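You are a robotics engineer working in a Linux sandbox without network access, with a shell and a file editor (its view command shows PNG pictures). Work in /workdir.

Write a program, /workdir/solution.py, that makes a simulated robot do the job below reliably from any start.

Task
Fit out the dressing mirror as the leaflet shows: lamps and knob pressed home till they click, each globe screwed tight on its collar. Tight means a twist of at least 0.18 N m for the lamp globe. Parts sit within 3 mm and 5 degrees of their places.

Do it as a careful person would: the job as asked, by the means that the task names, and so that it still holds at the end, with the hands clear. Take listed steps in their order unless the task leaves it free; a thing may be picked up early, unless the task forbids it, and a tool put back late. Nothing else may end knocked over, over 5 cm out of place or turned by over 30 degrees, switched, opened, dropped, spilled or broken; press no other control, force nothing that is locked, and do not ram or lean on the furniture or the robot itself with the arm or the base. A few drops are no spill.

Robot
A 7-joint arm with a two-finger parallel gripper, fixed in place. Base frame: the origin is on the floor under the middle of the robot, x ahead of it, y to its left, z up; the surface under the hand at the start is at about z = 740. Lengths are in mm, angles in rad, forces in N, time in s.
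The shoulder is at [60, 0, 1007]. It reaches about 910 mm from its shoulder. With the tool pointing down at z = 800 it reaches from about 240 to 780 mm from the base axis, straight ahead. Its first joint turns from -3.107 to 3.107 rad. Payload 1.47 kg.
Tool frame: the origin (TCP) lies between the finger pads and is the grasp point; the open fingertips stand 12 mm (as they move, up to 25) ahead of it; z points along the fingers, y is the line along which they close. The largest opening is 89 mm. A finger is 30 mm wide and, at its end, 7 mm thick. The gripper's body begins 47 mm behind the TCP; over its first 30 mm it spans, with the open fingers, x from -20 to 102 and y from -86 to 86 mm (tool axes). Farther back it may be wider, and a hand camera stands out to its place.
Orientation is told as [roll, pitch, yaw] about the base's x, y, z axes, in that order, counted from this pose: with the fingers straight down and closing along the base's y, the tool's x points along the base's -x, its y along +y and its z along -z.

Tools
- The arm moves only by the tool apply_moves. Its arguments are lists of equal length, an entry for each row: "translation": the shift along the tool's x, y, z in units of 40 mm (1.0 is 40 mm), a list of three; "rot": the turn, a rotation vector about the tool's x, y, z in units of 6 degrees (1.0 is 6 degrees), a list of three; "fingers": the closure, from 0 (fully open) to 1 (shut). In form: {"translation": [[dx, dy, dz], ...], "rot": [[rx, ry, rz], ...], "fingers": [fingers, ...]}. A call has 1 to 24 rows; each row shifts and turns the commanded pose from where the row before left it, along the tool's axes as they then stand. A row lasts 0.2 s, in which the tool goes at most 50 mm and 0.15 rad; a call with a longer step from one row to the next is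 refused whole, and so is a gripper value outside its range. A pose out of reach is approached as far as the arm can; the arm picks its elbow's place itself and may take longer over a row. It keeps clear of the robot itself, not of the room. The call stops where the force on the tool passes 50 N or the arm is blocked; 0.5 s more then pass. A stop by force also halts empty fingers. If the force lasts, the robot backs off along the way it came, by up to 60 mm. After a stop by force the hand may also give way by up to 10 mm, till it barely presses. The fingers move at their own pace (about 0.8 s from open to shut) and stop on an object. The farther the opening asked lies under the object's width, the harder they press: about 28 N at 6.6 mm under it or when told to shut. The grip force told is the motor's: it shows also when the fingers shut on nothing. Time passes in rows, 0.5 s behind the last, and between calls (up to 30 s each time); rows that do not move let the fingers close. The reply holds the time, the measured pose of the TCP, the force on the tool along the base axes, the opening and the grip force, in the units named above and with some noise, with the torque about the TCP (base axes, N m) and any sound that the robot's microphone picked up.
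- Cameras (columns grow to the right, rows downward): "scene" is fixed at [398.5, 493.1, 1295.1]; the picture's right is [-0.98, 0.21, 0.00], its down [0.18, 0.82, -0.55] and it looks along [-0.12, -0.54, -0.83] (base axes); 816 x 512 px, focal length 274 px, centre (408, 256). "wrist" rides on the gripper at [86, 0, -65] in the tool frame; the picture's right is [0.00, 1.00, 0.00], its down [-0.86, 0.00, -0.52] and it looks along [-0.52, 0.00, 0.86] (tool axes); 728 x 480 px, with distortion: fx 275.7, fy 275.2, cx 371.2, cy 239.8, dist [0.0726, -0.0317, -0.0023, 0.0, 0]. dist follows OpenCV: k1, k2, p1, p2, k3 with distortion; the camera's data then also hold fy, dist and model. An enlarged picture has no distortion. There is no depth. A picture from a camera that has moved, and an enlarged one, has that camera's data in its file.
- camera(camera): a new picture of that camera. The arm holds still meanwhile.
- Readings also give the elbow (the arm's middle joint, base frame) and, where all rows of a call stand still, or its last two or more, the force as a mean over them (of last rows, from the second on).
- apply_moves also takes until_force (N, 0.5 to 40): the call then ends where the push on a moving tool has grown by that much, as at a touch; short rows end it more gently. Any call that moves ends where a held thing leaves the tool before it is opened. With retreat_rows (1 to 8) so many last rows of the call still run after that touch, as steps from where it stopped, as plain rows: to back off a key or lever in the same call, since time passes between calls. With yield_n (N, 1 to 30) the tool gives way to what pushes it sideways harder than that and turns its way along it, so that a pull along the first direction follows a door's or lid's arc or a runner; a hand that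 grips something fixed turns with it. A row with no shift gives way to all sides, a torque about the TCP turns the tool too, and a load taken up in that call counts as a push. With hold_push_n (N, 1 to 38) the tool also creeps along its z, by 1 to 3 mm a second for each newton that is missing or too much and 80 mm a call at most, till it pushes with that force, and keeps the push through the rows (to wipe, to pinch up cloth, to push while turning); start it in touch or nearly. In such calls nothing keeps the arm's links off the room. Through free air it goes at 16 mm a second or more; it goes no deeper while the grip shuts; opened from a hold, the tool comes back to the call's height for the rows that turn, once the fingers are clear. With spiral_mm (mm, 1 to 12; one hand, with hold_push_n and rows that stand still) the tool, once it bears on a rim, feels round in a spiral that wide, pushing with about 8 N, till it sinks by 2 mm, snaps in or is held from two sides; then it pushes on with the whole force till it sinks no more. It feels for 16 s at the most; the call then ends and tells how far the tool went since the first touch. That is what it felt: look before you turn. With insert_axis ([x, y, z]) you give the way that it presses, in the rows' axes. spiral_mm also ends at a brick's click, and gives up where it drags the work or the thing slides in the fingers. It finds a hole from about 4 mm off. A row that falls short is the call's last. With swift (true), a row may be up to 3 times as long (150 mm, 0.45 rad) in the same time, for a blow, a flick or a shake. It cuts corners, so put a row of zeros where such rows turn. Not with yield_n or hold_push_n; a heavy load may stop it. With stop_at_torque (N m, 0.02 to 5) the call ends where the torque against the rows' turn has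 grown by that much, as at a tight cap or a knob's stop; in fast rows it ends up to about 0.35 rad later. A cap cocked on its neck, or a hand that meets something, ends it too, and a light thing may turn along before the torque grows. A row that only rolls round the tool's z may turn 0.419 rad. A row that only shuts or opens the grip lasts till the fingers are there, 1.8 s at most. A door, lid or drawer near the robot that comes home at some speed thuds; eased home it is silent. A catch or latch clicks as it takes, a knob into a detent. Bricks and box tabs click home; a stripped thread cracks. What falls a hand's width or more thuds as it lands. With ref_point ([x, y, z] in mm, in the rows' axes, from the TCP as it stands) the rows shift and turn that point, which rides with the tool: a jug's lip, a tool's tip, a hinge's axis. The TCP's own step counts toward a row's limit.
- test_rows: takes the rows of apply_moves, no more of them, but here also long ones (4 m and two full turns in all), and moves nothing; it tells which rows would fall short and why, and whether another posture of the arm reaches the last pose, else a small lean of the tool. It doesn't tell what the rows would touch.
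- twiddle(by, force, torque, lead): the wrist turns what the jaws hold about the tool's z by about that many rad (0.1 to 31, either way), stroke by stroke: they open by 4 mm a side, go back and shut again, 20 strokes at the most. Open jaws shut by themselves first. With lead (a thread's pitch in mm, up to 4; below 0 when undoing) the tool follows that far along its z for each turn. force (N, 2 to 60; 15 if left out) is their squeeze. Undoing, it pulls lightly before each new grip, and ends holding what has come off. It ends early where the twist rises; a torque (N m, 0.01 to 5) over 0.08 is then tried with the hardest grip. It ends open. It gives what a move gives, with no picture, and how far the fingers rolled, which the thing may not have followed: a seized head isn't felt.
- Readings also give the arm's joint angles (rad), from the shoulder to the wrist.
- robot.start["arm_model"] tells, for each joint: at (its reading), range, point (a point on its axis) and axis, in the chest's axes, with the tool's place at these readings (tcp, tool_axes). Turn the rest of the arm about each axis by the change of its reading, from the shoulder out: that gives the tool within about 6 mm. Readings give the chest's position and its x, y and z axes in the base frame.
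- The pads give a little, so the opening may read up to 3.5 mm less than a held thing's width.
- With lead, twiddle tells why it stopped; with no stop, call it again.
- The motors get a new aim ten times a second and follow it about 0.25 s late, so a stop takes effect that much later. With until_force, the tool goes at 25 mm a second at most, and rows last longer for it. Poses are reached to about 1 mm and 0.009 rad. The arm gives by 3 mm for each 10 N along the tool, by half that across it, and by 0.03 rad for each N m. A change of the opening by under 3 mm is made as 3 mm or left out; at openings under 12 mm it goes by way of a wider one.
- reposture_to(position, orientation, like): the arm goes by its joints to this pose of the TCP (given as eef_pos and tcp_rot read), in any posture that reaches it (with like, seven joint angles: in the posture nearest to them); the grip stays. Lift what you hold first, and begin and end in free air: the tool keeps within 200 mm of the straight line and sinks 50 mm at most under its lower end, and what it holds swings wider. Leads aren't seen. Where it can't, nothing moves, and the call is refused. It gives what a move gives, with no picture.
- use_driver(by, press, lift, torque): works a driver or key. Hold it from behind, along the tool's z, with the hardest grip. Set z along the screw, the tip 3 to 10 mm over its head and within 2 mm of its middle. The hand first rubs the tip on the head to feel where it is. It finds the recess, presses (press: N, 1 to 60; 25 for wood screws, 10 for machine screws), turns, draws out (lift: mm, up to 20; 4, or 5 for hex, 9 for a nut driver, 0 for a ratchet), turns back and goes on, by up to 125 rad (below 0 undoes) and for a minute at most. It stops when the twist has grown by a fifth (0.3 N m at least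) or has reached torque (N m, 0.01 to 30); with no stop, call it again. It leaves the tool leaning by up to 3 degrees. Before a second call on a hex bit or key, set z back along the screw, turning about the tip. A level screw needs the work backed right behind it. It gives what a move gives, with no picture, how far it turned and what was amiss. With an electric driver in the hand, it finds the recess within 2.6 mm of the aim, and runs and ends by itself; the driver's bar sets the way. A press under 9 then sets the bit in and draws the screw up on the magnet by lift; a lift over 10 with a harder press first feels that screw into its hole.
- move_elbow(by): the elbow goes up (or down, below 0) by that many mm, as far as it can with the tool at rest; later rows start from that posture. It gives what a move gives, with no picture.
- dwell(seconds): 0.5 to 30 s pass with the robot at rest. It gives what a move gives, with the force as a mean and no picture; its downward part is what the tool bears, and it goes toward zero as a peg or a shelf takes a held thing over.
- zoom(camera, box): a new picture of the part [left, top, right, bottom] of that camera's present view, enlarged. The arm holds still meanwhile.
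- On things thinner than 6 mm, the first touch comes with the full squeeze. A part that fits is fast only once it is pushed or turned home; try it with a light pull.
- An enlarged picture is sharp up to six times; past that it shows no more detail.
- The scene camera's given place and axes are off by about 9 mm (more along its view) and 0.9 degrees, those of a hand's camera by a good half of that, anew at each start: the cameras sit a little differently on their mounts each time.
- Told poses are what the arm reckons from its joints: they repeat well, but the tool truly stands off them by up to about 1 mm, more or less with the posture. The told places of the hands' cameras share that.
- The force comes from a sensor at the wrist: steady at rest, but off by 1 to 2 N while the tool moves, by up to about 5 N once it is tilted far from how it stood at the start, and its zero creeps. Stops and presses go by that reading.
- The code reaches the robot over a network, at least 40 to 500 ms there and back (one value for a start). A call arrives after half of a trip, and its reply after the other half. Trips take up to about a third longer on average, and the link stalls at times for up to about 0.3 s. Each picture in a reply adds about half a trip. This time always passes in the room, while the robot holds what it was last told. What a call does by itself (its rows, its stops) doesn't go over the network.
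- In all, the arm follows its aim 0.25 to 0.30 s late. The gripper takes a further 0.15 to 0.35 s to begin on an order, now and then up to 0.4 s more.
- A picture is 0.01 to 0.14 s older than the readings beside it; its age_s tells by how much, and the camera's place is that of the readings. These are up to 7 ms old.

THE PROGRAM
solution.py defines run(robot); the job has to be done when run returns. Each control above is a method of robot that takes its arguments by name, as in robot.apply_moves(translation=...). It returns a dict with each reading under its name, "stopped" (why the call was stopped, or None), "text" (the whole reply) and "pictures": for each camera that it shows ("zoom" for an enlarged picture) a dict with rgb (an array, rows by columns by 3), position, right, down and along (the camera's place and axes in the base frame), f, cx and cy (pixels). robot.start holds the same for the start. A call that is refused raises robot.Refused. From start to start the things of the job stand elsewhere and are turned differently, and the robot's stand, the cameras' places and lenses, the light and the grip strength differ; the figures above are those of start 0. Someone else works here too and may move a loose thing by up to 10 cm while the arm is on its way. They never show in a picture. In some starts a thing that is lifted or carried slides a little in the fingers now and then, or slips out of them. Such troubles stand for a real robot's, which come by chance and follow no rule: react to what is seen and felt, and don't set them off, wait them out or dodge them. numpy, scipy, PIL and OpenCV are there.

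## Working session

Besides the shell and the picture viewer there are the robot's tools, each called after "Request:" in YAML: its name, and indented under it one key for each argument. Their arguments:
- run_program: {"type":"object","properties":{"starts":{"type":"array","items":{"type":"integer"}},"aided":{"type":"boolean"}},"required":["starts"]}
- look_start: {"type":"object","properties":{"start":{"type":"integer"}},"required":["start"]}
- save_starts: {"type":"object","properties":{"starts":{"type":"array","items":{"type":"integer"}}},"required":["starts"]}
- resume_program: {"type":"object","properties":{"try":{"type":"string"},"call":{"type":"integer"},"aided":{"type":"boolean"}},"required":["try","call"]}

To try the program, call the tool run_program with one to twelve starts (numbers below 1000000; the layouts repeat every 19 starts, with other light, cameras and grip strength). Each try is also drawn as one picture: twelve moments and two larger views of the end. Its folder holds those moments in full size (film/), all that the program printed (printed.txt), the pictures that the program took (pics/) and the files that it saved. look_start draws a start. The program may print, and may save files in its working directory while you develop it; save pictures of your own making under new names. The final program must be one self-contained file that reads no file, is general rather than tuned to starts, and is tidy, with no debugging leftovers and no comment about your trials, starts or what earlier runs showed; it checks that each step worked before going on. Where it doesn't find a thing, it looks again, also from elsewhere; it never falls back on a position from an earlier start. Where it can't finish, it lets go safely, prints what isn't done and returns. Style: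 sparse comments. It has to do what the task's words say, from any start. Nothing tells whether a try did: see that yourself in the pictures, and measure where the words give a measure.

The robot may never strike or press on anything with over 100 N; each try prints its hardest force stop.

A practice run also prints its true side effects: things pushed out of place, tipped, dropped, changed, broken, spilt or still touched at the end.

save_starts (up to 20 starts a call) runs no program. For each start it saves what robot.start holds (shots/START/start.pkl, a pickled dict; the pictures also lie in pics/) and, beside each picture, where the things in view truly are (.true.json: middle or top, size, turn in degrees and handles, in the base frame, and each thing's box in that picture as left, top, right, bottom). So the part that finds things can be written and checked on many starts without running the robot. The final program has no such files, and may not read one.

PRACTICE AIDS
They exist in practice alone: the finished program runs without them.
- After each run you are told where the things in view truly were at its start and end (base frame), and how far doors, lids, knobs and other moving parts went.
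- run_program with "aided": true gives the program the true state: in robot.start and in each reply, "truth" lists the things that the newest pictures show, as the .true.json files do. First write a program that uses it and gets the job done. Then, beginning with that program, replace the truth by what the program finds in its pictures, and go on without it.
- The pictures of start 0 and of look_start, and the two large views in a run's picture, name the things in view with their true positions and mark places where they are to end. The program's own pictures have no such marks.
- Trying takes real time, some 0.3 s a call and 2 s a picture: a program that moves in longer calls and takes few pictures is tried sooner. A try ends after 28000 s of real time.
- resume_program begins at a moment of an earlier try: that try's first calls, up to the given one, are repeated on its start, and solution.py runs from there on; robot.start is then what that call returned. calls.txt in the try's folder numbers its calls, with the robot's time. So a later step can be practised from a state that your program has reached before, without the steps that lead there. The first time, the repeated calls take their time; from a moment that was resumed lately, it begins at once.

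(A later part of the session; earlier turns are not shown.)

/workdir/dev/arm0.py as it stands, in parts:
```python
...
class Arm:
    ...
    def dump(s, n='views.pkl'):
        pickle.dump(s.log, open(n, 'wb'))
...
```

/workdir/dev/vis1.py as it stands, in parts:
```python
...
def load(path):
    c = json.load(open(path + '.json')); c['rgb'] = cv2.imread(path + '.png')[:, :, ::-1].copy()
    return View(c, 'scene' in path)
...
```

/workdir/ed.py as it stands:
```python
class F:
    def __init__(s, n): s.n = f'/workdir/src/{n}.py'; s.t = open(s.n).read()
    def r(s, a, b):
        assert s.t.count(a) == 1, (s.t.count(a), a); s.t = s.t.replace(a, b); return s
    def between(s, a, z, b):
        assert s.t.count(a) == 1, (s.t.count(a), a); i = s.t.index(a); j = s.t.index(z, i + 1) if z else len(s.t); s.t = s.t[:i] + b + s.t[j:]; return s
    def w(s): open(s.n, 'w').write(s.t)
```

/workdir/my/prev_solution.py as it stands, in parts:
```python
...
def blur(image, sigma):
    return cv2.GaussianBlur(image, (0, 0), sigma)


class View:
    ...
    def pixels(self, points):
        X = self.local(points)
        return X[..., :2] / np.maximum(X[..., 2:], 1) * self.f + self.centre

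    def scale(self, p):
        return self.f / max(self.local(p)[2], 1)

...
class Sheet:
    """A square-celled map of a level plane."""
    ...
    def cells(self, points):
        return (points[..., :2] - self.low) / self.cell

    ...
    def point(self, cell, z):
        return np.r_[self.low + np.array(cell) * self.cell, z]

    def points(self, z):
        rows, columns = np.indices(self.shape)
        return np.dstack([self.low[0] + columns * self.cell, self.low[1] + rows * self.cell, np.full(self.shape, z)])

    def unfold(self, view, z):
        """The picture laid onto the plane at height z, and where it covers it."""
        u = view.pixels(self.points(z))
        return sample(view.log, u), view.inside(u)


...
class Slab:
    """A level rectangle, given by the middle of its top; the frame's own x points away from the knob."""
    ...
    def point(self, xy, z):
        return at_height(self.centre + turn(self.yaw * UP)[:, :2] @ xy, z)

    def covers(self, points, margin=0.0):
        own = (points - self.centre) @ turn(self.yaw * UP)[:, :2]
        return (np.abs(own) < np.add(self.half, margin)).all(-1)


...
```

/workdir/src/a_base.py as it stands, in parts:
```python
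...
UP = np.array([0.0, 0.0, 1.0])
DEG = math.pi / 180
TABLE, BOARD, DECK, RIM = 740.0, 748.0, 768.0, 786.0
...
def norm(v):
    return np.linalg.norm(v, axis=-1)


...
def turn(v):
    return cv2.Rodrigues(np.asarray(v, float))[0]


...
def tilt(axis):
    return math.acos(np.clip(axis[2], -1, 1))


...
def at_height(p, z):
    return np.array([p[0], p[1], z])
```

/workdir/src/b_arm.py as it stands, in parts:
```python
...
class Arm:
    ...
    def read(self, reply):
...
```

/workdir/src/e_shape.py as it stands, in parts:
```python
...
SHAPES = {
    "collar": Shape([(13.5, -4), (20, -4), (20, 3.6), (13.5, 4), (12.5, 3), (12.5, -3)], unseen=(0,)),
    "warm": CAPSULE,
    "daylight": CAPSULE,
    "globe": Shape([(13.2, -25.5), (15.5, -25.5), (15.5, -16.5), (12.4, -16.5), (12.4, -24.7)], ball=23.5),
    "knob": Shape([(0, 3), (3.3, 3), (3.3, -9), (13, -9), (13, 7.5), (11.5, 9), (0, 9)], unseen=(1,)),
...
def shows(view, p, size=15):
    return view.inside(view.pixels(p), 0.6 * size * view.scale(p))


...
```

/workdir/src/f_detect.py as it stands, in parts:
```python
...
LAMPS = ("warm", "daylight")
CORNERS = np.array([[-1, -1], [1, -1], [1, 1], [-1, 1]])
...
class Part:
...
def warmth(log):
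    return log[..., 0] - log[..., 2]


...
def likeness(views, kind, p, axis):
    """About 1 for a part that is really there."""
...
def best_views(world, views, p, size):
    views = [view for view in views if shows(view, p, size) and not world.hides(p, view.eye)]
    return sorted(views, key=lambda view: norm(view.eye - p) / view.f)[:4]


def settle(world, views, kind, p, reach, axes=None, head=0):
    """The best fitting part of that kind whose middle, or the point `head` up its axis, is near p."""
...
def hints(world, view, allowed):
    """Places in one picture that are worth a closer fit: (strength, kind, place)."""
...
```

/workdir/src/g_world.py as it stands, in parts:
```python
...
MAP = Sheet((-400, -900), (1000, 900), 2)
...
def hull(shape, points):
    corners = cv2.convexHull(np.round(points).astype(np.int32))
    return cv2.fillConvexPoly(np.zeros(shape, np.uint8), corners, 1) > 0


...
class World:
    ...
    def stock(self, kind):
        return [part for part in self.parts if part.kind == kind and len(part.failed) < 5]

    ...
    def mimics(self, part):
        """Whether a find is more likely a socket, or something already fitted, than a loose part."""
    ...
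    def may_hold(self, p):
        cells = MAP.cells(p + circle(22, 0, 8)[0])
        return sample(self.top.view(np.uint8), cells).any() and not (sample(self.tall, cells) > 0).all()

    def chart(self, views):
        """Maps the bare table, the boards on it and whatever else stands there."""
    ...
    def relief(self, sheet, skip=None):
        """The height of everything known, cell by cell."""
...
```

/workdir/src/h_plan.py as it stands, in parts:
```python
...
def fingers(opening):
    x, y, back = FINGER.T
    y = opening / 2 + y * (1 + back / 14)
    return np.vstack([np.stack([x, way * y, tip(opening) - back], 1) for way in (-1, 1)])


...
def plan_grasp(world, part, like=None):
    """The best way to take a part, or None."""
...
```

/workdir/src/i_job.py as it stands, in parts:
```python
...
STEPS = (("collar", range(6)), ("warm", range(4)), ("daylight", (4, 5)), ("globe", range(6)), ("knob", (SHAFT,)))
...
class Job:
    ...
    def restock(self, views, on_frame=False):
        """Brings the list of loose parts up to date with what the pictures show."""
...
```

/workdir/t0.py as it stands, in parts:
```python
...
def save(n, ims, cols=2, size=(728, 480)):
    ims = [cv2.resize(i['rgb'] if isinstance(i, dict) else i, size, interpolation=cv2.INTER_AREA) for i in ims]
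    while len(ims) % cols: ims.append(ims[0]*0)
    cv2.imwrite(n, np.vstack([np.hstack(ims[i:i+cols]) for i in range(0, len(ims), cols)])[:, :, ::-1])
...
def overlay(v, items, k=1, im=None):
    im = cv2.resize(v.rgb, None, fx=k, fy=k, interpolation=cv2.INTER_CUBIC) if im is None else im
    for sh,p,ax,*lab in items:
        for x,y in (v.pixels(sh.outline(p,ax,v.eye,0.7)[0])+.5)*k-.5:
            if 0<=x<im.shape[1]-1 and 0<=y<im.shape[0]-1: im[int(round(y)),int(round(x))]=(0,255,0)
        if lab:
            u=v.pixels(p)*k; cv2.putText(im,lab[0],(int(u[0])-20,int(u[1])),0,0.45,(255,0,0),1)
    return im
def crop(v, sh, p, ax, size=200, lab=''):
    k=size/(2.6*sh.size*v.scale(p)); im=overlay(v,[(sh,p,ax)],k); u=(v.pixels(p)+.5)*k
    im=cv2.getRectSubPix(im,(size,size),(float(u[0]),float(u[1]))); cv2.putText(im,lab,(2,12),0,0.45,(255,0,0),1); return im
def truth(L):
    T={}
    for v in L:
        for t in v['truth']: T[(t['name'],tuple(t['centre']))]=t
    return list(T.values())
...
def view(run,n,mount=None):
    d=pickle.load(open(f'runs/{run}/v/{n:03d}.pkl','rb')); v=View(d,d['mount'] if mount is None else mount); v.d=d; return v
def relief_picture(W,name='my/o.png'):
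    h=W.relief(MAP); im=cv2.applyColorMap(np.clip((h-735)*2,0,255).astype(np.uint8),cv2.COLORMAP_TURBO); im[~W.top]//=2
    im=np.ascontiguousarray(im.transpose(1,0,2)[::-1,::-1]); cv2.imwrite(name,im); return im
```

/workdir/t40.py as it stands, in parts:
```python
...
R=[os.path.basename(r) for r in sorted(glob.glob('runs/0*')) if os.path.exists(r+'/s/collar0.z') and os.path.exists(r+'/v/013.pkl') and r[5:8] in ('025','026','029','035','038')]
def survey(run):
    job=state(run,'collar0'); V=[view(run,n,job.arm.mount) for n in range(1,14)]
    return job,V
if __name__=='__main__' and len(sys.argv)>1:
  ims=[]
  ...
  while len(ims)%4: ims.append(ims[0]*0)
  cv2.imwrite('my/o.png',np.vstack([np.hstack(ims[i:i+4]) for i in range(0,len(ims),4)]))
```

```bash
cd /workdir && python3 - <<'E'
from ed import F
F('g_world').between('''        places = MAP.points(0)
        frame = self.frame.covers(places, 6)
        unfolded''','''        bare, lit = (opened''','''        places = MAP.points(0)
        frame = self.frame.covers(places, 6)
        near = self.frame.covers(places, 260) & ~frame
        unfolded = [(blur(image, 1), covered) for image, covered in (MAP.unfold(view, TABLE) for view in views)]
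        self.white = commonest_grey(np.vstack([image[covered & near] for image, covered in unfolded])) - TABLE_HUE
        bare, lit, wood, seen = (np.zeros(MAP.shape, np.float32) for _ in range(4))
        for view, (image, covered) in zip(views, unfolded):
            image = image - self.white
            grey_green = covered & (np.abs(warmth(image) + 0.11) < 0.12) & (image @ [-1, 2, -1] > 0.025)
            bare += grey_green
            lit += grey_green & (image[..., 1] > np.percentile(view.log[..., 1], 85) - 0.45)
            image, covered = MAP.unfold(view, BOARD)
            wood += covered & (warmth(image - self.white) > 0.3)
            seen += covered
''').r('''MAP = Sheet((-400, -900), (1000, 900), 2)
''','''MAP = Sheet((-400, -900), (1000, 900), 2)
TABLE_HUE = np.array([-0.051, 0, 0.005])
''').r('''def rectangle(points, z):''','''def commonest_grey(colours):
    bins = np.arange(-0.25, 0.25, 0.004)
    counts = np.histogram2d(*(colours - colours[:, 1:2])[:, ::2].T, [bins, bins])[0]
    red, blue = np.unravel_index(blur(counts, 2.5).argmax(), counts.shape)
    return np.array([bins[red] + 0.002, 0, bins[blue] + 0.002])


def rectangle(points, z):''').w()
E
cat > t41.py <<'E'
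exec(open('t40.py').read().replace("__name__=='__main__'","False"))
ims=[]
for run in R:
    job,V=survey(run); W=job.world; w0=W.white.copy(); old=[(b.centre,b.half) for b in W.boards]
    W.chart(V); print(run,W.white-w0,[(b.centre[:2].round(),np.round(sorted(b.half)),round(b.yaw/DEG%90)) for b in W.boards], 'frame', round(W.frame.yaw/DEG%90))
    im=relief_picture(W); im=cv2.resize(im[:560],None,fx=.4,fy=.4,interpolation=cv2.INTER_AREA); cv2.putText(im,run,(2,12),0,.45,(255,255,255),1); ims.append(im)
while len(ims)%4: ims.append(ims[0]*0)
cv2.imwrite('my/o.png',np.vstack([np.hstack(ims[i:i+4]) for i in range(0,len(ims),4)]))
E
python3 t41.py
```

```text
025_start0 [-0.  0.  0.] [(array([540., 453.]), array([100., 123.]), 90), (array([ 509., -119.]), array([100., 125.]), 3)] frame 0
025_start2 [ 0.01  0.   -0.01] [(array([202., 631.]), array([102., 124.]), 45), (array([611., 223.]), array([100., 124.]), 45)] frame 60
026_start0 [-0.  0.  0.] [(array([540., 454.]), array([101., 124.]), 0), (array([ 509., -119.]), array([100., 125.]), 2)] frame 90
026_start5 [-0.  0.  0.] [(array([490., 353.]), array([102., 124.]), 90), (array([ 490., -224.]), array([101., 124.]), 1)] frame 90
029_start1 [ 0.  0. -0.] [(array([540., 354.]), array([101., 124.]), 0), (array([ 550., -224.]), array([101., 114.]), 0)] frame 7
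029_start3 [-0.  0.  0.] [(array([591., 403.]), array([101., 125.]), 90), (array([ 560., -160.]), array([101., 124.]), 2)] frame 88
029_start4 [ 0.  0. -0.] [(array([167., 596.]), array([102., 125.]), 45), (array([587., 183.]), array([101., 124.]), 47)] frame 43
029_start6 [-0.  0.  0.] [(array([204., 558.]), array([102., 124.]), 49), (array([609., 141.]), array([101., 124.]), 55)] frame 47
035_start10 [0. 0. 0.] [(array([237., 596.]), array([101., 124.]), 45), (array([652., 176.]), array([100., 124.]), 44)] frame 45
035_start11 [ 0.  0. -0.] [(array([204., 561.]), array([102., 124.]), 45), (array([612., 152.]), array([100., 124.]), 45)] frame 45
035_start7 [ 0.01  0.   -0.  ] [(array([193., 638.]), array([102., 124.]), 37), (array([611., 207.]), array([101., 124.]), 37)] frame 45
035_start8 [ 0.  0. -0.] [(array([239., 596.]), array([102., 125.]), 45), (array([638., 167.]), array([101., 124.]), 45)] frame 46
038_start14 [-0.  0.  0.] [(array([127., 631.]), array([102., 124.]), 44), (array([555., 176.]), array([101., 125.]), 56)] frame 45
038_start15 [-0.  0.  0.] [(array([200., 651.]), array([101., 125.]), 52), (array([604., 204.]), array([100., 124.]), 59)] frame 45
038_start17 [ 0.04  0.   -0.  ] [(array([167., 598.]), array([101., 125.]), 45), (array([566., 166.]), array([101., 125.]), 41)] frame 46
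038_start18 [-0.  0. -0.] [(array([193., 557.]), array([101., 137.]), 45), (array([621., 142.]), array([ 99., 124.]), 34)] frame 41
```

View /workdir/my/o.png

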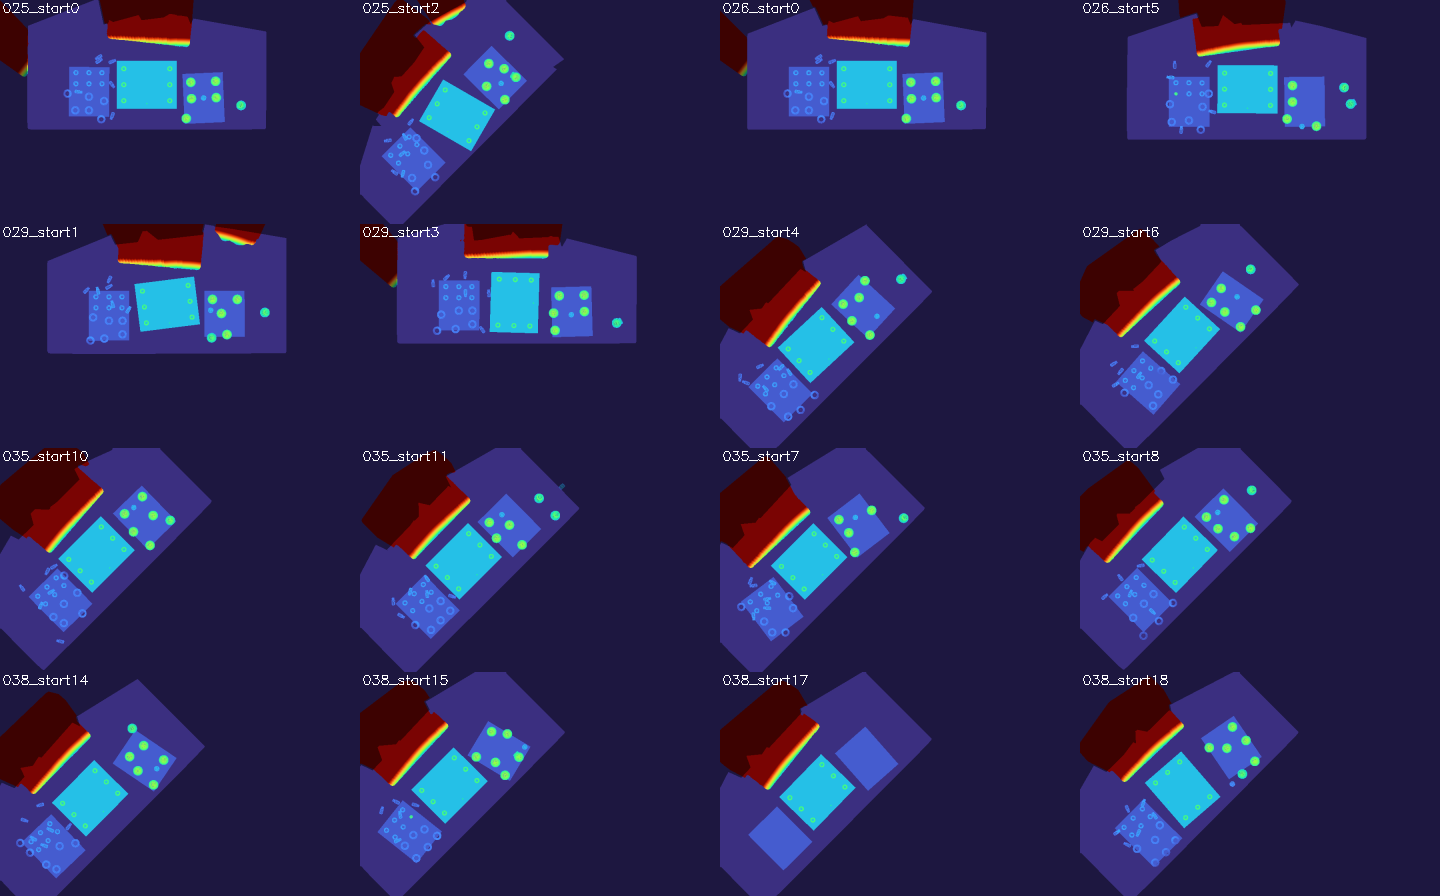

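```bash
cd /workdir && python3 - <<'E'
from ed import F
F('g_world').between('''def rectangle(points, z):''','''class World:''','''def board_along(points):
    """The board that most of a contour follows."""
    def gaps(x):
        return (np.abs((points - x[:2]) @ turn(x[2] * UP)[:2, :2]) - BOARD_HALF).max(1) + 0.5

    middle = (points.min(0) + points.max(0)) / 2
    fits = [least_squares(gaps, np.r_[middle + shift, angle], loss="cauchy", f_scale=2, x_scale=[1, 1, 0.005])
            for angle in np.arange(0, 180, 15) * DEG for shift in 12 * CORNERS]
    x = min(fits, key=lambda result: result.cost).x
    return Slab(at_height(x, BOARD), x[2], BOARD_HALF)


''').r('rectangle(MAP.low + rim * MAP.cell, BOARD)','board_along(MAP.low + rim * MAP.cell)').r('''TABLE_HUE = np''','''BOARD_HALF = (124, 100.5)
TABLE_HUE = np''').w()
E
cat > t42.py <<'E'
exec(open('t40.py').read().replace("__name__=='__main__'","False"))
ims=[]
for run in R[1:]:
    if run=='026_start0': pass
    job,V=survey(run); W=job.world
    t=time.time(); W.chart(V); print(run,'%.1f'%(time.time()-t),[(b.centre[:2].round(),round(b.yaw/DEG%180)) for b in W.boards],[(t['centre'],t['yaw'],t['size']) for v in V for t in v.d['truth'] if 'board' in t['name'] or 'tray' in t['name']][:1])
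    for b in W.boards:
        sh=Sheet(b.centre-170,b.centre+170,1.5); st=[]
        for v in V:
            im,cov=sh.unfold(v,BOARD); st.append(np.where(cov[...,None],im,np.nan))
        im=np.clip(np.exp(np.nan_to_num(np.nanmedian(st,0)))-25,0,255).astype(np.uint8)
        cv2.polylines(im,[np.round(sh.cells(np.array([b.point(c*np.array(b.half),0) for c in CORNERS]))).astype(np.int32)],True,(0,255,0),1)
        cv2.putText(im,run[4:],(2,12),0,.45,(255,0,0),1); ims.append(cv2.resize(im,(227,227)))
while len(ims)%8: ims.append(ims[0]*0)
cv2.imwrite('my/o.png',np.vstack([np.hstack(ims[i:i+8]) for i in range(0,len(ims),8)])[:,:,::-1])
E
python3 t42.py 2>&1 | grep -v -i warn | grep -v nanmedian
```

```text
025_start2 2.2 [(array([202., 631.]), 45), (array([611., 223.]), 45)] []
026_start0 2.3 [(array([540., 454.]), 0), (array([ 509., -119.]), 2)] []
026_start5 2.4 [(array([490., 353.]), 180), (array([ 490., -224.]), 1)] []
029_start1 2.4 [(array([540., 354.]), 0), (array([ 540., -224.]), 0)] []
029_start3 2.0 [(array([591., 403.]), 180), (array([ 560., -160.]), 2)] []
029_start4 2.3 [(array([167., 596.]), 45), (array([587., 183.]), 47)] []
029_start6 2.3 [(array([204., 558.]), 49), (array([609., 140.]), 55)] []
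035_start10 2.4 [(array([237., 596.]), 45), (array([652., 176.]), 44)] []
035_start11 2.3 [(array([204., 561.]), 45), (array([612., 152.]), 45)] []
035_start7 2.3 [(array([193., 638.]), 37), (array([611., 207.]), 37)] []
035_start8 2.2 [(array([239., 597.]), 45), (array([638., 166.]), 45)] []
038_start14 2.3 [(array([127., 631.]), 44), (array([555., 176.]), 56)] []
038_start15 2.3 [(array([200., 651.]), 52), (array([604., 204.]), 59)] []
038_start17 2.3 [(array([167., 598.]), 45), (array([566., 166.]), 41)] []
038_start18 2.4 [(array([201., 565.]), 45), (array([621., 143.]), 34)] []
```

View /workdir/my/o.png

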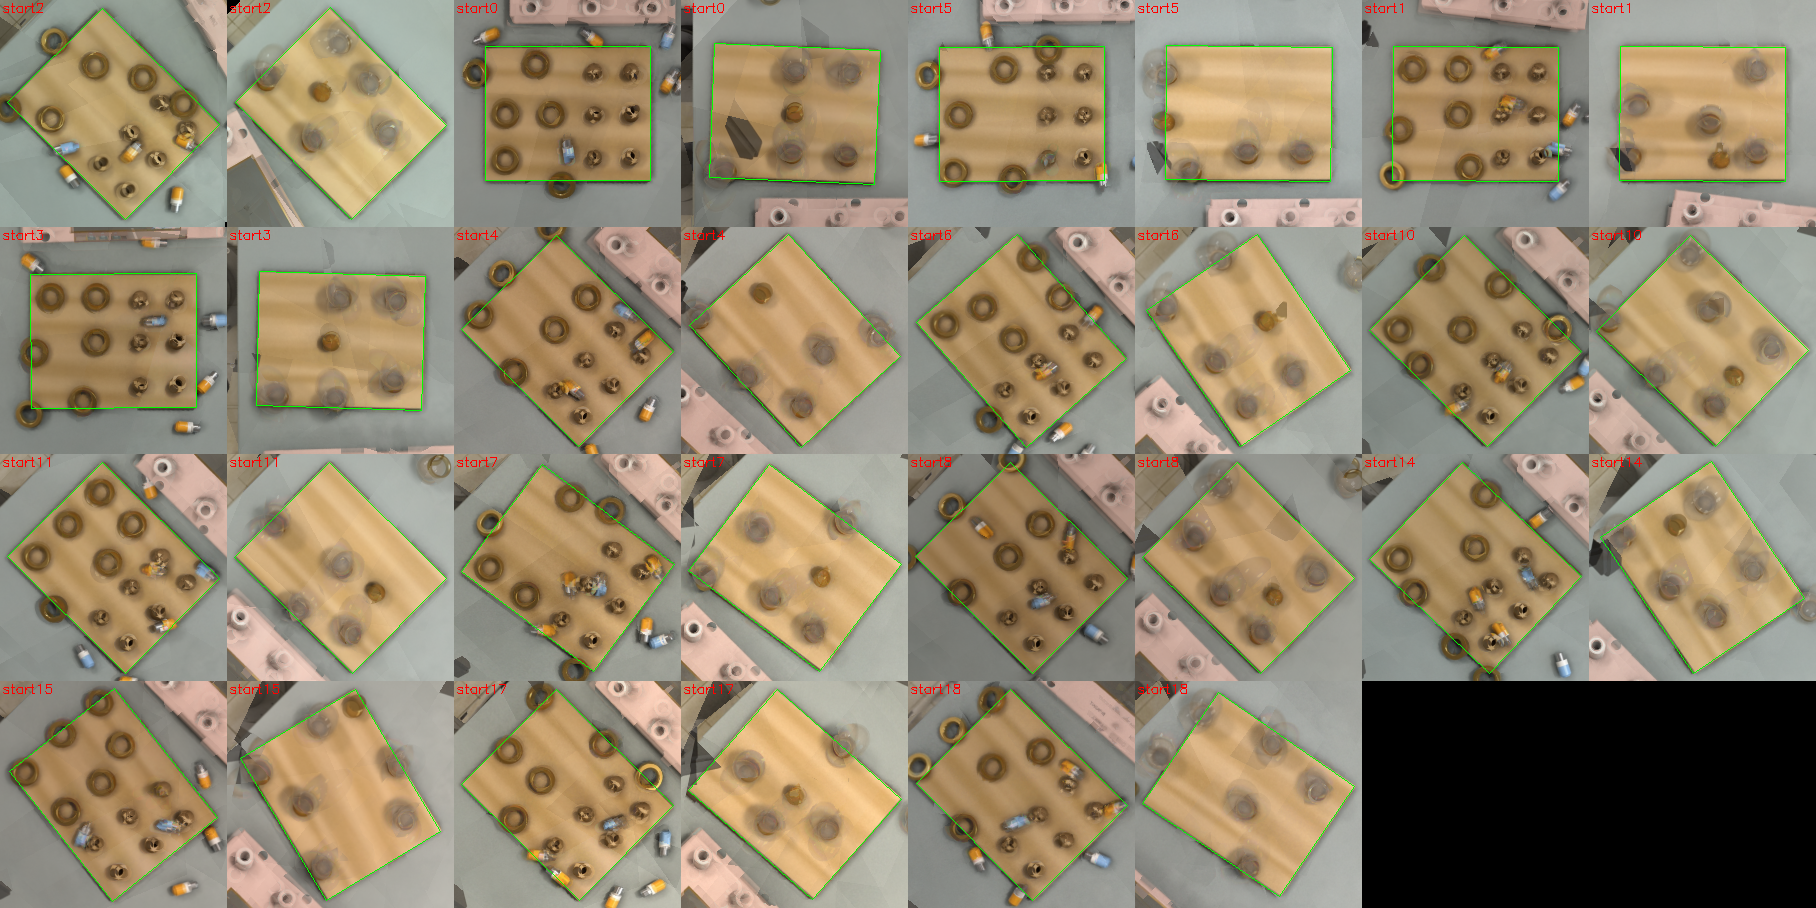

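```bash
cd /workdir && cat > t43.py <<'E'
exec(open('t40.py').read().replace("__name__=='__main__'","False"))
def debug_stock(*a): pass
for run in R[1:][int(sys.argv[1])::2]:
    job,V=survey(run); W=job.world; W.parts=[]
    W.chart(V); job.restock(V)
    pickle.dump(dict(boards=[(b.centre,b.yaw,b.half) for b in W.boards],parts=[(x.kind,x.p,x.axis,x.score) for x in W.parts]),open(f'my/{run}.stock','wb'))
    out=f'{run} {[len(W.stock(k)) for k in SHAPES]}'
    for kind,numbers in STEPS:
        out+='\n   '+kind
        for n in numbers:
            if not W.stock(kind): out+=' MISSING'; break
            cs=[(g.cost if g else 99,i) for i,x in enumerate(W.stock(kind)) for g in [plan_grasp(W,x)]]
            c,i=min(cs); x=W.stock(kind)[i]; W.parts.remove(x); W.fitted[n].append(kind)
            out+=' %.0f(t%.0f)'%(c,tilt(x.axis)/DEG)+(str(x.p.round()) if c>30 else '')
    print(out,flush=True)
E
(timeout 570 python3 t43.py 0 > my/a0.txt 2>&1 &) ; timeout 570 python3 t43.py 1 > my/a1.txt 2>&1; sleep 5; cat my/a0.txt my/a1.txt
```

```text
025_start2 [6, 4, 2, 6, 1, 6]
   collar 1(t17) 1(t14) 2(t1) 2(t1) 2(t1) 7(t1)
   warm 6(t91) 14(t91) 16(t90) 16(t90)
   daylight 4(t90) 16(t90)
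   globe 0(t2) 0(t1) 0(t1) 0(t1) 13(t77) 28(t159)
   knob 1(t1)
026_start5 [6, 4, 2, 6, 1, 5]
   collar 1(t14) 2(t1) 2(t1) 2(t0) 2(t1) 2(t1)
   warm 7(t103) 13(t87) 17(t101) 17(t91)
   daylight 2(t0) 5(t89)
   globe 0(t0) 0(t0) 0(t1) 0(t1) 13(t77) 25(t159)
   knob 2(t0)
029_start3 [6, 4, 2, 6, 1, 6]
   collar 0(t14) 2(t1) 2(t1) 2(t1) 2(t1) 2(t1)
   warm 16(t91) 16(t91) 16(t91) 21(t90)
   daylight 13(t90) 15(t90)
   globe 0(t0) 0(t1) 0(t0) 0(t1) 0(t0) 13(t78)
   knob 1(t0)
029_start6 [6, 3, 2, 6, 1, 6]
   collar 2(t16) 2(t1) 2(t1) 2(t1) 2(t1) 99(t12)[264. 493. 749.]
   warm 13(t91) 14(t90) 15(t91) MISSING
   daylight 13(t102) 14(t89)
   globe 0(t1) 0(t1) 0(t1) 0(t1) 0(t1) 25(t160)
   knob 1(t1)
035_start11 [6, 4, 2, 6, 2, 6]
   collar 2(t2) 2(t0) 2(t1) 2(t1) 2(t1) 2(t19)
   warm 14(t91) 15(t91) 15(t91) 17(t91)
   daylight 13(t91) 14(t90)
   globe 0(t0) 0(t1) 0(t1) 0(t1) 25(t159) 25(t158)
   knob 1(t0)
035_start8 [6, 3, 2, 6, 1, 6]
   collar 1(t16) 1(t15) 2(t2) 2(t2) 2(t1) 2(t1)
   warm 5(t91) 16(t93) 18(t91) MISSING
   daylight 5(t91) 15(t90)
   globe 0(t0) 0(t1) 0(t1) 0(t1) 0(t2) 25(t159)
   knob 1(t1)
026_start0 [6, 4, 2, 6, 1, 6]
   collar 1(t15) 2(t1) 2(t1) 2(t1) 2(t3) 4(t18)
   warm 15(t90) 15(t90) 15(t90) 19(t89)
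   daylight 13(t90) 14(t90)
   globe 0(t0) 0(t1) 0(t1) 0(t1) 0(t0) 25(t159)
   knob 1(t0)
029_start1 [6, 4, 2, 6, 1, 6]
   collar 2(t19) 2(t1) 2(t1) 2(t2) 2(t1) 2(t1)
   warm 9(t90) 15(t92) 15(t91) 16(t90)
   daylight 14(t90) 15(t89)
   globe 0(t1) 0(t2) 0(t2) 0(t3) 0(t0) 25(t159)
   knob 1(t0)
029_start4 [6, 4, 2, 6, 1, 6]
   collar 0(t14) 1(t14) 2(t0) 2(t0) 2(t2) 2(t2)
   warm 6(t90) 7(t90) 13(t90) 17(t90)
   daylight 14(t90) 16(t90)
   globe 0(t0) 0(t1) 0(t1) 0(t1) 0(t0) 13(t77)
   knob 1(t0)
035_start10 [6, 4, 2, 6, 1, 6]
   collar 2(t0) 2(t2) 2(t1) 2(t1) 2(t1) 3(t26)
   warm 15(t91) 15(t92) 15(t89) 16(t90)
   daylight 4(t90) 17(t90)
   globe 0(t18) 0(t1) 0(t1) 0(t1) 0(t1) 0(t1)
   knob 1(t0)
035_start7 [6, 4, 2, 6, 1, 6]
   collar 2(t1) 2(t1) 2(t0) 3(t18) 3(t18) 6(t13)
   warm 14(t90) 14(t90) 15(t90) 17(t92)
   daylight 15(t90) 15(t90)
   globe 0(t0) 0(t1) 0(t1) 0(t1) 0(t0) 25(t159)
   knob 1(t0)
038_start14 [6, 4, 2, 6, 1, 6]
   collar 2(t2) 2(t0) 2(t1) 2(t1) 3(t15) 5(t21)
   warm 7(t89) 15(t89) 15(t90) 16(t91)
   daylight 10(t90) 15(t89)
   globe 0(t1) 0(t1) 0(t1) 0(t1) 0(t1) 0(t1)
   knob 1(t0)
```

```bash
cd /workdir; cat my/a0.txt | tail -14; cat my/a1.txt | tail -14; ps aux | grep t43 | head
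```

```text
   globe 0(t1) 0(t1) 0(t1) 0(t1) 0(t1) 25(t160)
   knob 1(t1)
035_start11 [6, 4, 2, 6, 2, 6]
   collar 2(t2) 2(t0) 2(t1) 2(t1) 2(t1) 2(t19)
   warm 14(t91) 15(t91) 15(t91) 17(t91)
   daylight 13(t91) 14(t90)
   globe 0(t0) 0(t1) 0(t1) 0(t1) 25(t159) 25(t158)
   knob 1(t0)
035_start8 [6, 3, 2, 6, 1, 6]
   collar 1(t16) 1(t15) 2(t2) 2(t2) 2(t1) 2(t1)
   warm 5(t91) 16(t93) 18(t91) MISSING
   daylight 5(t91) 15(t90)
   globe 0(t0) 0(t1) 0(t1) 0(t1) 0(t2) 25(t159)
   knob 1(t1)
   globe 0(t18) 0(t1) 0(t1) 0(t1) 0(t1) 0(t1)
   knob 1(t0)
035_start7 [6, 4, 2, 6, 1, 6]
   collar 2(t1) 2(t1) 2(t0) 3(t18) 3(t18) 6(t13)
   warm 14(t90) 14(t90) 15(t90) 17(t92)
   daylight 15(t90) 15(t90)
   globe 0(t0) 0(t1) 0(t1) 0(t1) 0(t0) 25(t159)
   knob 1(t0)
038_start14 [6, 4, 2, 6, 1, 6]
   collar 2(t2) 2(t0) 2(t1) 2(t1) 3(t15) 5(t21)
   warm 7(t89) 15(t89) 15(t90) 16(t91)
   daylight 10(t90) 15(t89)
   globe 0(t1) 0(t1) 0(t1) 0(t1) 0(t1) 0(t1)
   knob 1(t0)
agent     6812  0.0  0.0   4320  2600 ?        S    20:39   0:00 grep t43
```

```bash
cd /workdir && sed -i 's/for run in R\[1:\]\[int(sys.argv\[1\])::2\]:/for run in sys.argv[1:]:/' t43.py && (timeout 500 python3 t43.py 038_start15 038_start18 > my/a0.txt 2>&1 &) ; timeout 500 python3 t43.py 038_start17 > my/a1.txt 2>&1; cat > t44.py <<'E'
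exec(open('t40.py').read().replace("__name__=='__main__'","False"))
def stocked(run):
    job,V=survey(run); W=job.world; S=pickle.load(open(f'my/{run}.stock','rb')); W.boards=[Slab(*b) for b in S['boards']]; W.parts=[Part(*x) for x in S['parts']]; return job,V,W
E
cat > t45.py <<'E'
exec(open('t44.py').read())
job,V,W=stocked('029_start6')
x=min(W.parts,key=lambda x:norm(x.p-[264,493,749])); print(x,[ (t['name'],t['centre'],t['tilt']) for t in truth([v.d for v in V]) if norm(x.p-t['centre'])<70])
print([y for y in W.parts if norm(y.p-x.p)<70])
vs=best_views(W,V,x.p,20)
ims=[]
for v in vs[:3]:
    k=400/(160*v.scale(x.p)); im=overlay(v,[(y.shape,y.p,y.axis) for y in W.parts],k); u=v.pixels(x.p)*k; ims.append(cv2.getRectSubPix(im,(400,400),(float(u[0]),float(u[1]))))
sh=Sheet(x.p-80,x.p+80,0.4); h=W.relief(sh); ims.append(cv2.applyColorMap(np.clip((h-735)*6,0,255).astype(np.uint8),cv2.COLORMAP_TURBO)[:400,:400,::-1].copy())
save('my/o.png',ims,len(ims),(400,400))
E
python3 t45.py; sleep 60; cat my/a0.txt my/a1.txt; ./sm.sh 029_start6 | head -9
```

```text
Part(kind='collar', p=array([264.16, 492.94, 748.74]), axis=array([-0.19,  0.09,  0.98]), score=np.float64(0.8812317002873449), failed=()) [('lamp collar', [264.0, 493.0, 752.0], 0)]
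[Part(kind='cup', p=array([277.93, 545.41, 761.72]), axis=array([-0., -0.,  1.]), score=np.float64(1.126469880463959), failed=()), Part(kind='collar', p=array([264.16, 492.94, 748.74]), axis=array([-0.19,  0.09,  0.98]), score=np.float64(0.8812317002873449), failed=())]
038_start15 [6, 4, 2, 6, 1, 5]
   collar 2(t1) 2(t1) 2(t1) 2(t1) 2(t6) 2(t1)
   warm 2(t1) 12(t90) 15(t91) 16(t91)
   daylight 15(t89) 16(t90)
   globe 0(t0) 0(t1) 0(t1) 0(t0) 0(t2) 13(t80)
   knob 1(t0)
038_start17 [5, 4, 1, 6, 1, 6]
   collar 2(t1) 2(t1) 2(t1) 3(t17) 4(t19) MISSING
   warm 7(t91) 15(t91) 15(t90) 15(t91)
   daylight 13(t91) MISSING
   globe 0(t0) 0(t0) 0(t0) 0(t1) 0(t1) 25(t159)
   knob 1(t0)
##### 029_start6

65s #17 collar0: g(t0 c2 p0) s.56 ins19/18 i1.14@-1
133s #21 collar1: g(t1 c2 p1) s.52 ins18/18 i1.11@-1
180s #25 collar2: g(t1 c2 p1) s.54 ins17/17 i1.09@0
217s #29 collar3: g(t14 c2 p2) s.58 ins13/13 i0.96@0
256s #33 collar4: g(t0 c2 p-0) s.54 ins18/18 i1.11@-1
292s #37 collar5: g(t0 c2 p0) s.56 ins18/18 i1.04@-2
327s #41 warm0: g(t115 c13 p-25) lay g(t90 c4 p-25) s.58 ins8/8 i1.67@1 Ptouch-NOSNAP P32 i1.74@0
```

View /workdir/my/o.png

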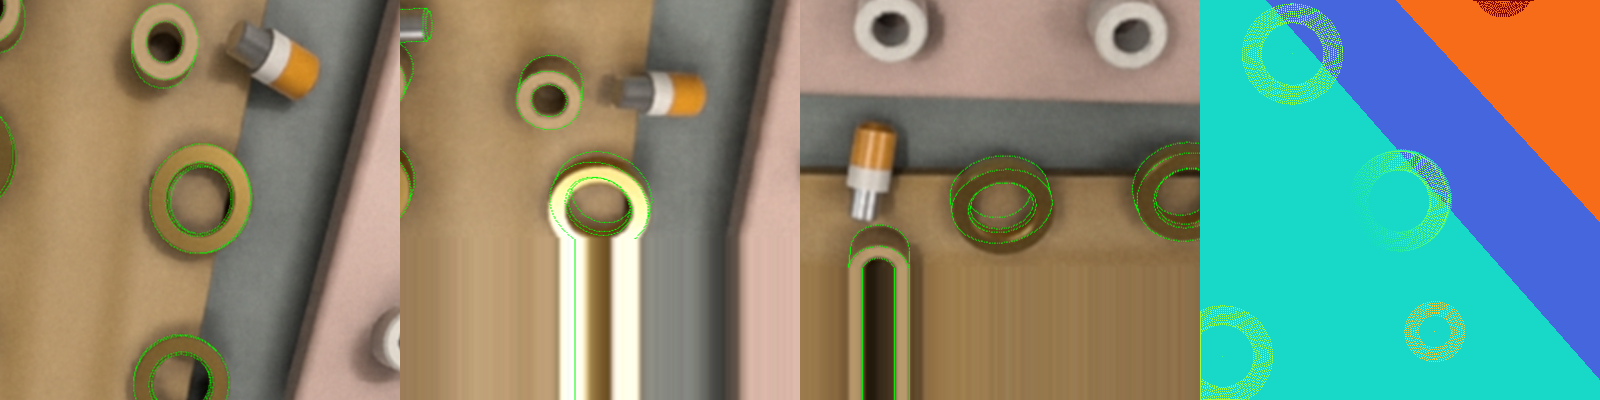

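```bash
cd /workdir && cat my/a0.txt | tail -6; cat > t46.py <<'E'
exec(open('t44.py').read())
ims=[]
for run in sys.argv[1:]:
    job,V,W=stocked(run); W.chart(V)
    for t in truth([v.d for v in V]):
        kind=next((k for k in ('collar','warm','daylight','globe','knob') if k in t['name']),None)
        if kind and not any(x.kind==kind and norm(x.p-t['centre'])<8 for x in W.parts):
            p=np.array(t['centre']); print(run,t['name'],p,t['tilt'],'allowed',W.may_hold(p),W.frame.covers(p),[ (x.kind,x.p,round(x.score,2)) for x in W.parts if norm(x.p-p)<30])
            H=[(round(float(s),2),round(norm(q-p))) for v in V if shows(v,p) for s,k,q in hints(W,v,lambda p:True) if k==kind and norm(q-p)<25]; print('   hints',H)
            x=settle(W,V,kind,p,9); print('   ',x)
            for v in best_views(W,V,p,20)[:4]:
                ims.append(crop(v,x.shape,x.p,x.axis,200,'%s %.2f'%(run[9:],likeness([v],kind,x.p,x.axis))))
            while len(ims)%4: ims.append(ims[0]*0)
save('my/o.png',ims,8,(200,200))
E
python3 t46.py 029_start6 035_start8 038_start17
```

```text
038_start15 [6, 4, 2, 6, 1, 5]
   collar 2(t1) 2(t1) 2(t1) 2(t1) 2(t6) 2(t1)
   warm 2(t1) 12(t90) 15(t91) 16(t91)
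   daylight 15(t89) 16(t90)
   globe 0(t0) 0(t1) 0(t1) 0(t0) 0(t2) 13(t80)
   knob 1(t0)
038_start17 lamp collar [223. 520. 752.] 0 allowed True False []
   hints [(0.37, 6), (0.5, 11), (0.55, 12), (0.94, 1), (0.75, 1), (0.64, 1)]
    Part(kind='collar', p=array([220.3 , 529.09, 750.7 ]), axis=array([0.21, 0.26, 0.94]), score=np.float64(0.2655754903179943), failed=())
038_start17 daylight lamp capsule [238. 638. 756.] 90 allowed True False [('cup', array([233.57, 666.18, 761.4 ]), np.float64(1.07))]
   hints [(0.61, 10), (0.6, 12), (0.61, 5), (0.61, 13), (0.61, 9), (0.61, 12), (0.61, 15)]
    Part(kind='daylight', p=array([229.6 , 644.05, 760.45]), axis=array([-0.79,  0.47,  0.4 ]), score=np.float64(0.3253326200694622), failed=())
```

View /workdir/my/o.png

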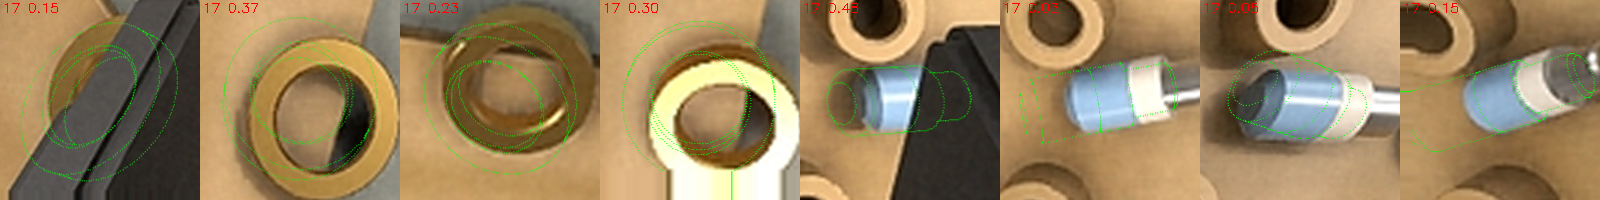

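```bash
cd /workdir && python3 - <<'E'
s=open('t0.py').read()
s=s.replace("v.d=d; return v","""v.d=d
    for finger in np.split(fingers(d['width']), 2): v.blind |= hull(v.blind.shape, v.pixels(d['tp'] + finger @ d['tR'].T))
    return v""")
open('t0.py','w').write(s)
E
cat my/a0.txt | tail -6; cat > t47.py <<'E'
exec(open('t44.py').read())
def debug_stock(*a): pass
for run in sys.argv[1:]:
    job,V=survey(run); W=job.world; print(run,'in run',[len(W.stock(k)) for k in SHAPES]); W.parts=[]
    W.chart(V); job.restock(V); print(run,[len(W.stock(k)) for k in SHAPES], [round(x.score,2) for x in W.parts if x.kind in LAMPS],flush=True)
E
(python3 t47.py 029_start6 038_start18 > my/a0.txt &) ; python3 t47.py 035_start8 038_start17; sleep 10; cat my/a0.txt
```

```text
038_start15 [6, 4, 2, 6, 1, 5]
   collar 2(t1) 2(t1) 2(t1) 2(t1) 2(t6) 2(t1)
   warm 2(t1) 12(t90) 15(t91) 16(t91)
   daylight 15(t89) 16(t90)
   globe 0(t0) 0(t1) 0(t1) 0(t0) 0(t2) 13(t80)
   knob 1(t0)
035_start8 in run [6, 3, 2, 6, 1, 6]
035_start8 [6, 4, 2, 6, 1, 6] [np.float64(1.25), np.float64(1.18), np.float64(1.17), np.float64(1.15), np.float64(1.03), np.float64(1.03)]
038_start17 in run [0, 0, 0, 0, 0, 0]
038_start17 [6, 4, 1, 6, 1, 6] [np.float64(1.26), np.float64(1.17), np.float64(1.16), np.float64(1.13), np.float64(0.99)]
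029_start6 in run [6, 3, 2, 6, 1, 6]
029_start6 [6, 3, 2, 6, 1, 6] [np.float64(1.22), np.float64(1.18), np.float64(1.14), np.float64(1.14), np.float64(1.13)]
038_start18 [6, 4, 2, 6, 1, 6]
   collar 1(t14) 1(t14) 2(t0) 2(t4) 2(t1) 3(t17)
   warm 13(t90) 14(t113) 14(t91) 15(t90)
   daylight 5(t91) 12(t90)
   globe 0(t1) 0(t4) 0(t1) 0(t1) 0(t1) 0(t1)
   knob 1(t0)
```

```bash
cd /workdir && cat > t48.py <<'E'
exec(open('t44.py').read())
ims=[]
for run,kind,p in (('029_start6','warm',None),('038_start17','daylight',np.array([238.,638,756]))):
    job,V,W=stocked(run); W.chart(V)
    if p is None:
        print([(t['name'],t['centre']) for t in truth([v.d for v in V]) if 'warm' in t['name']],[x.p for x in W.parts if x.kind=='warm'])
        v=best_views(W,V,np.array([264.,493,752]),20)[0]
        H=[(s,q) for s,k,q in hints(W,v,lambda p:True) if k=='warm' and norm(q-[264,493,752])<80]; print(H); p=H[0][1]
    H=[(round(float(s),2),q) for v in V if shows(v,p) for s,k,q in hints(W,v,lambda p:True) if k==kind and norm(q-p)<25]; print('   hints',H)
    for s,q in H:
        x=settle(W,V,kind,q,9,head=10); print('   ',W.may_hold(q),W.frame.covers(q),x, x and W.mimics(x))
    for v in best_views(W,V,x.p,20)[:4]:
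        ims.append(crop(v,x.shape,x.p,x.axis,200,'%s %.2f'%(run[9:],likeness([v],kind,x.p,x.axis))))
    while len(ims)%4: ims.append(ims[0]*0)
save('my/o.png',ims,8,(200,200))
E
python3 t48.py; cat my/a0.txt | tr -d '\0' | head -4
```

```text
[('warm lamp capsule', [263.0, 696.0, 748.0]), ('warm lamp capsule', [388.0, 624.0, 748.0]), ('warm lamp capsule', [244.0, 603.0, 756.0])] [array([387.22, 623.97, 747.73]), array([242.54, 603.43, 755.96]), array([261.57, 696.17, 748.1 ])]
[(np.float32(0.6095227), array([319.45, 512.49, 749.  ])), (np.float32(0.6091274), array([318.31, 511.77, 749.  ])), (np.float32(0.60889393), array([318.03, 511.23, 749.  ]))]
   hints [(0.61, array([319.45, 512.49, 749.  ])), (0.61, array([318.31, 511.77, 749.  ])), (0.61, array([318.03, 511.23, 749.  ])), (0.61, array([318.13, 510.81, 749.  ]))]
    True False Part(kind='warm', p=array([308.2 , 518.72, 753.79]), axis=array([ 0.44, -0.8 , -0.41]), score=np.float64(0.5660314753968964), failed=()) False
    True False Part(kind='warm', p=array([311.62, 523.09, 748.11]), axis=array([ 0.49, -0.87,  0.02]), score=np.float64(0.5212584580289017), failed=()) False
    True False Part(kind='warm', p=array([311.61, 523.07, 748.15]), axis=array([ 0.5 , -0.87,  0.02]), score=np.float64(0.5243261081248202), failed=()) False
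    True False Part(kind='warm', p=array([307.99, 518.65, 753.66]), axis=array([ 0.45, -0.79, -0.41]), score=np.float64(0.5377457312389566), failed=()) False
   hints [(0.61, array([232.5 , 646.77, 757.  ])), (0.6, array([226.15, 641.48, 757.  ])), (0.61, array([233.43, 638.  , 757.  ])), (0.61, array([227.89, 643.73, 757.  ])), (0.61, array([225.22, 646.62, 757.  ]))]
    True False Part(kind='daylight', p=array([238.87, 656.57, 761.61]), axis=array([ 0.44, -0.79, -0.42]), score=np.float64(0.36023447223902555), failed=()) False
    True False Part(kind='daylight', p=array([230.74, 642.98, 758.09]), axis=array([-0.85,  0.46,  0.26]), score=np.float64(0.37750568019588426), failed=()) False
    True False Part(kind='daylight', p=array([238.07, 639.12, 755.79]), axis=array([-0.91,  0.41,  0.  ]), score=np.float64(1.2256105343783463), failed=()) False
    True False Part(kind='daylight', p=array([230.32, 643.81, 760.05]), axis=array([-0.79,  0.51,  0.34]), score=np.float64(0.33346169644590046), failed=()) False
    True False Part(kind='daylight', p=array([230.17, 643.9 , 760.38]), axis=array([-0.79,  0.5 ,  0.36]), score=np.float64(0.344790776619251), failed=()) False
029_start6 in run [6, 3, 2, 6, 1, 6]
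029_start6 [6, 3, 2, 6, 1, 6] [np.float64(1.22), np.float64(1.18), np.float64(1.14), np.float64(1.14), np.float64(1.13)]
038_start18 in run [6, 4, 2, 6, 1, 6]
038_start18 [6, 4, 2, 6, 1, 6] [np.float64(1.34), np.float64(1.21), np.float64(1.13), np.float64(1.09), np.float64(1.06), np.float64(1.03)]
```

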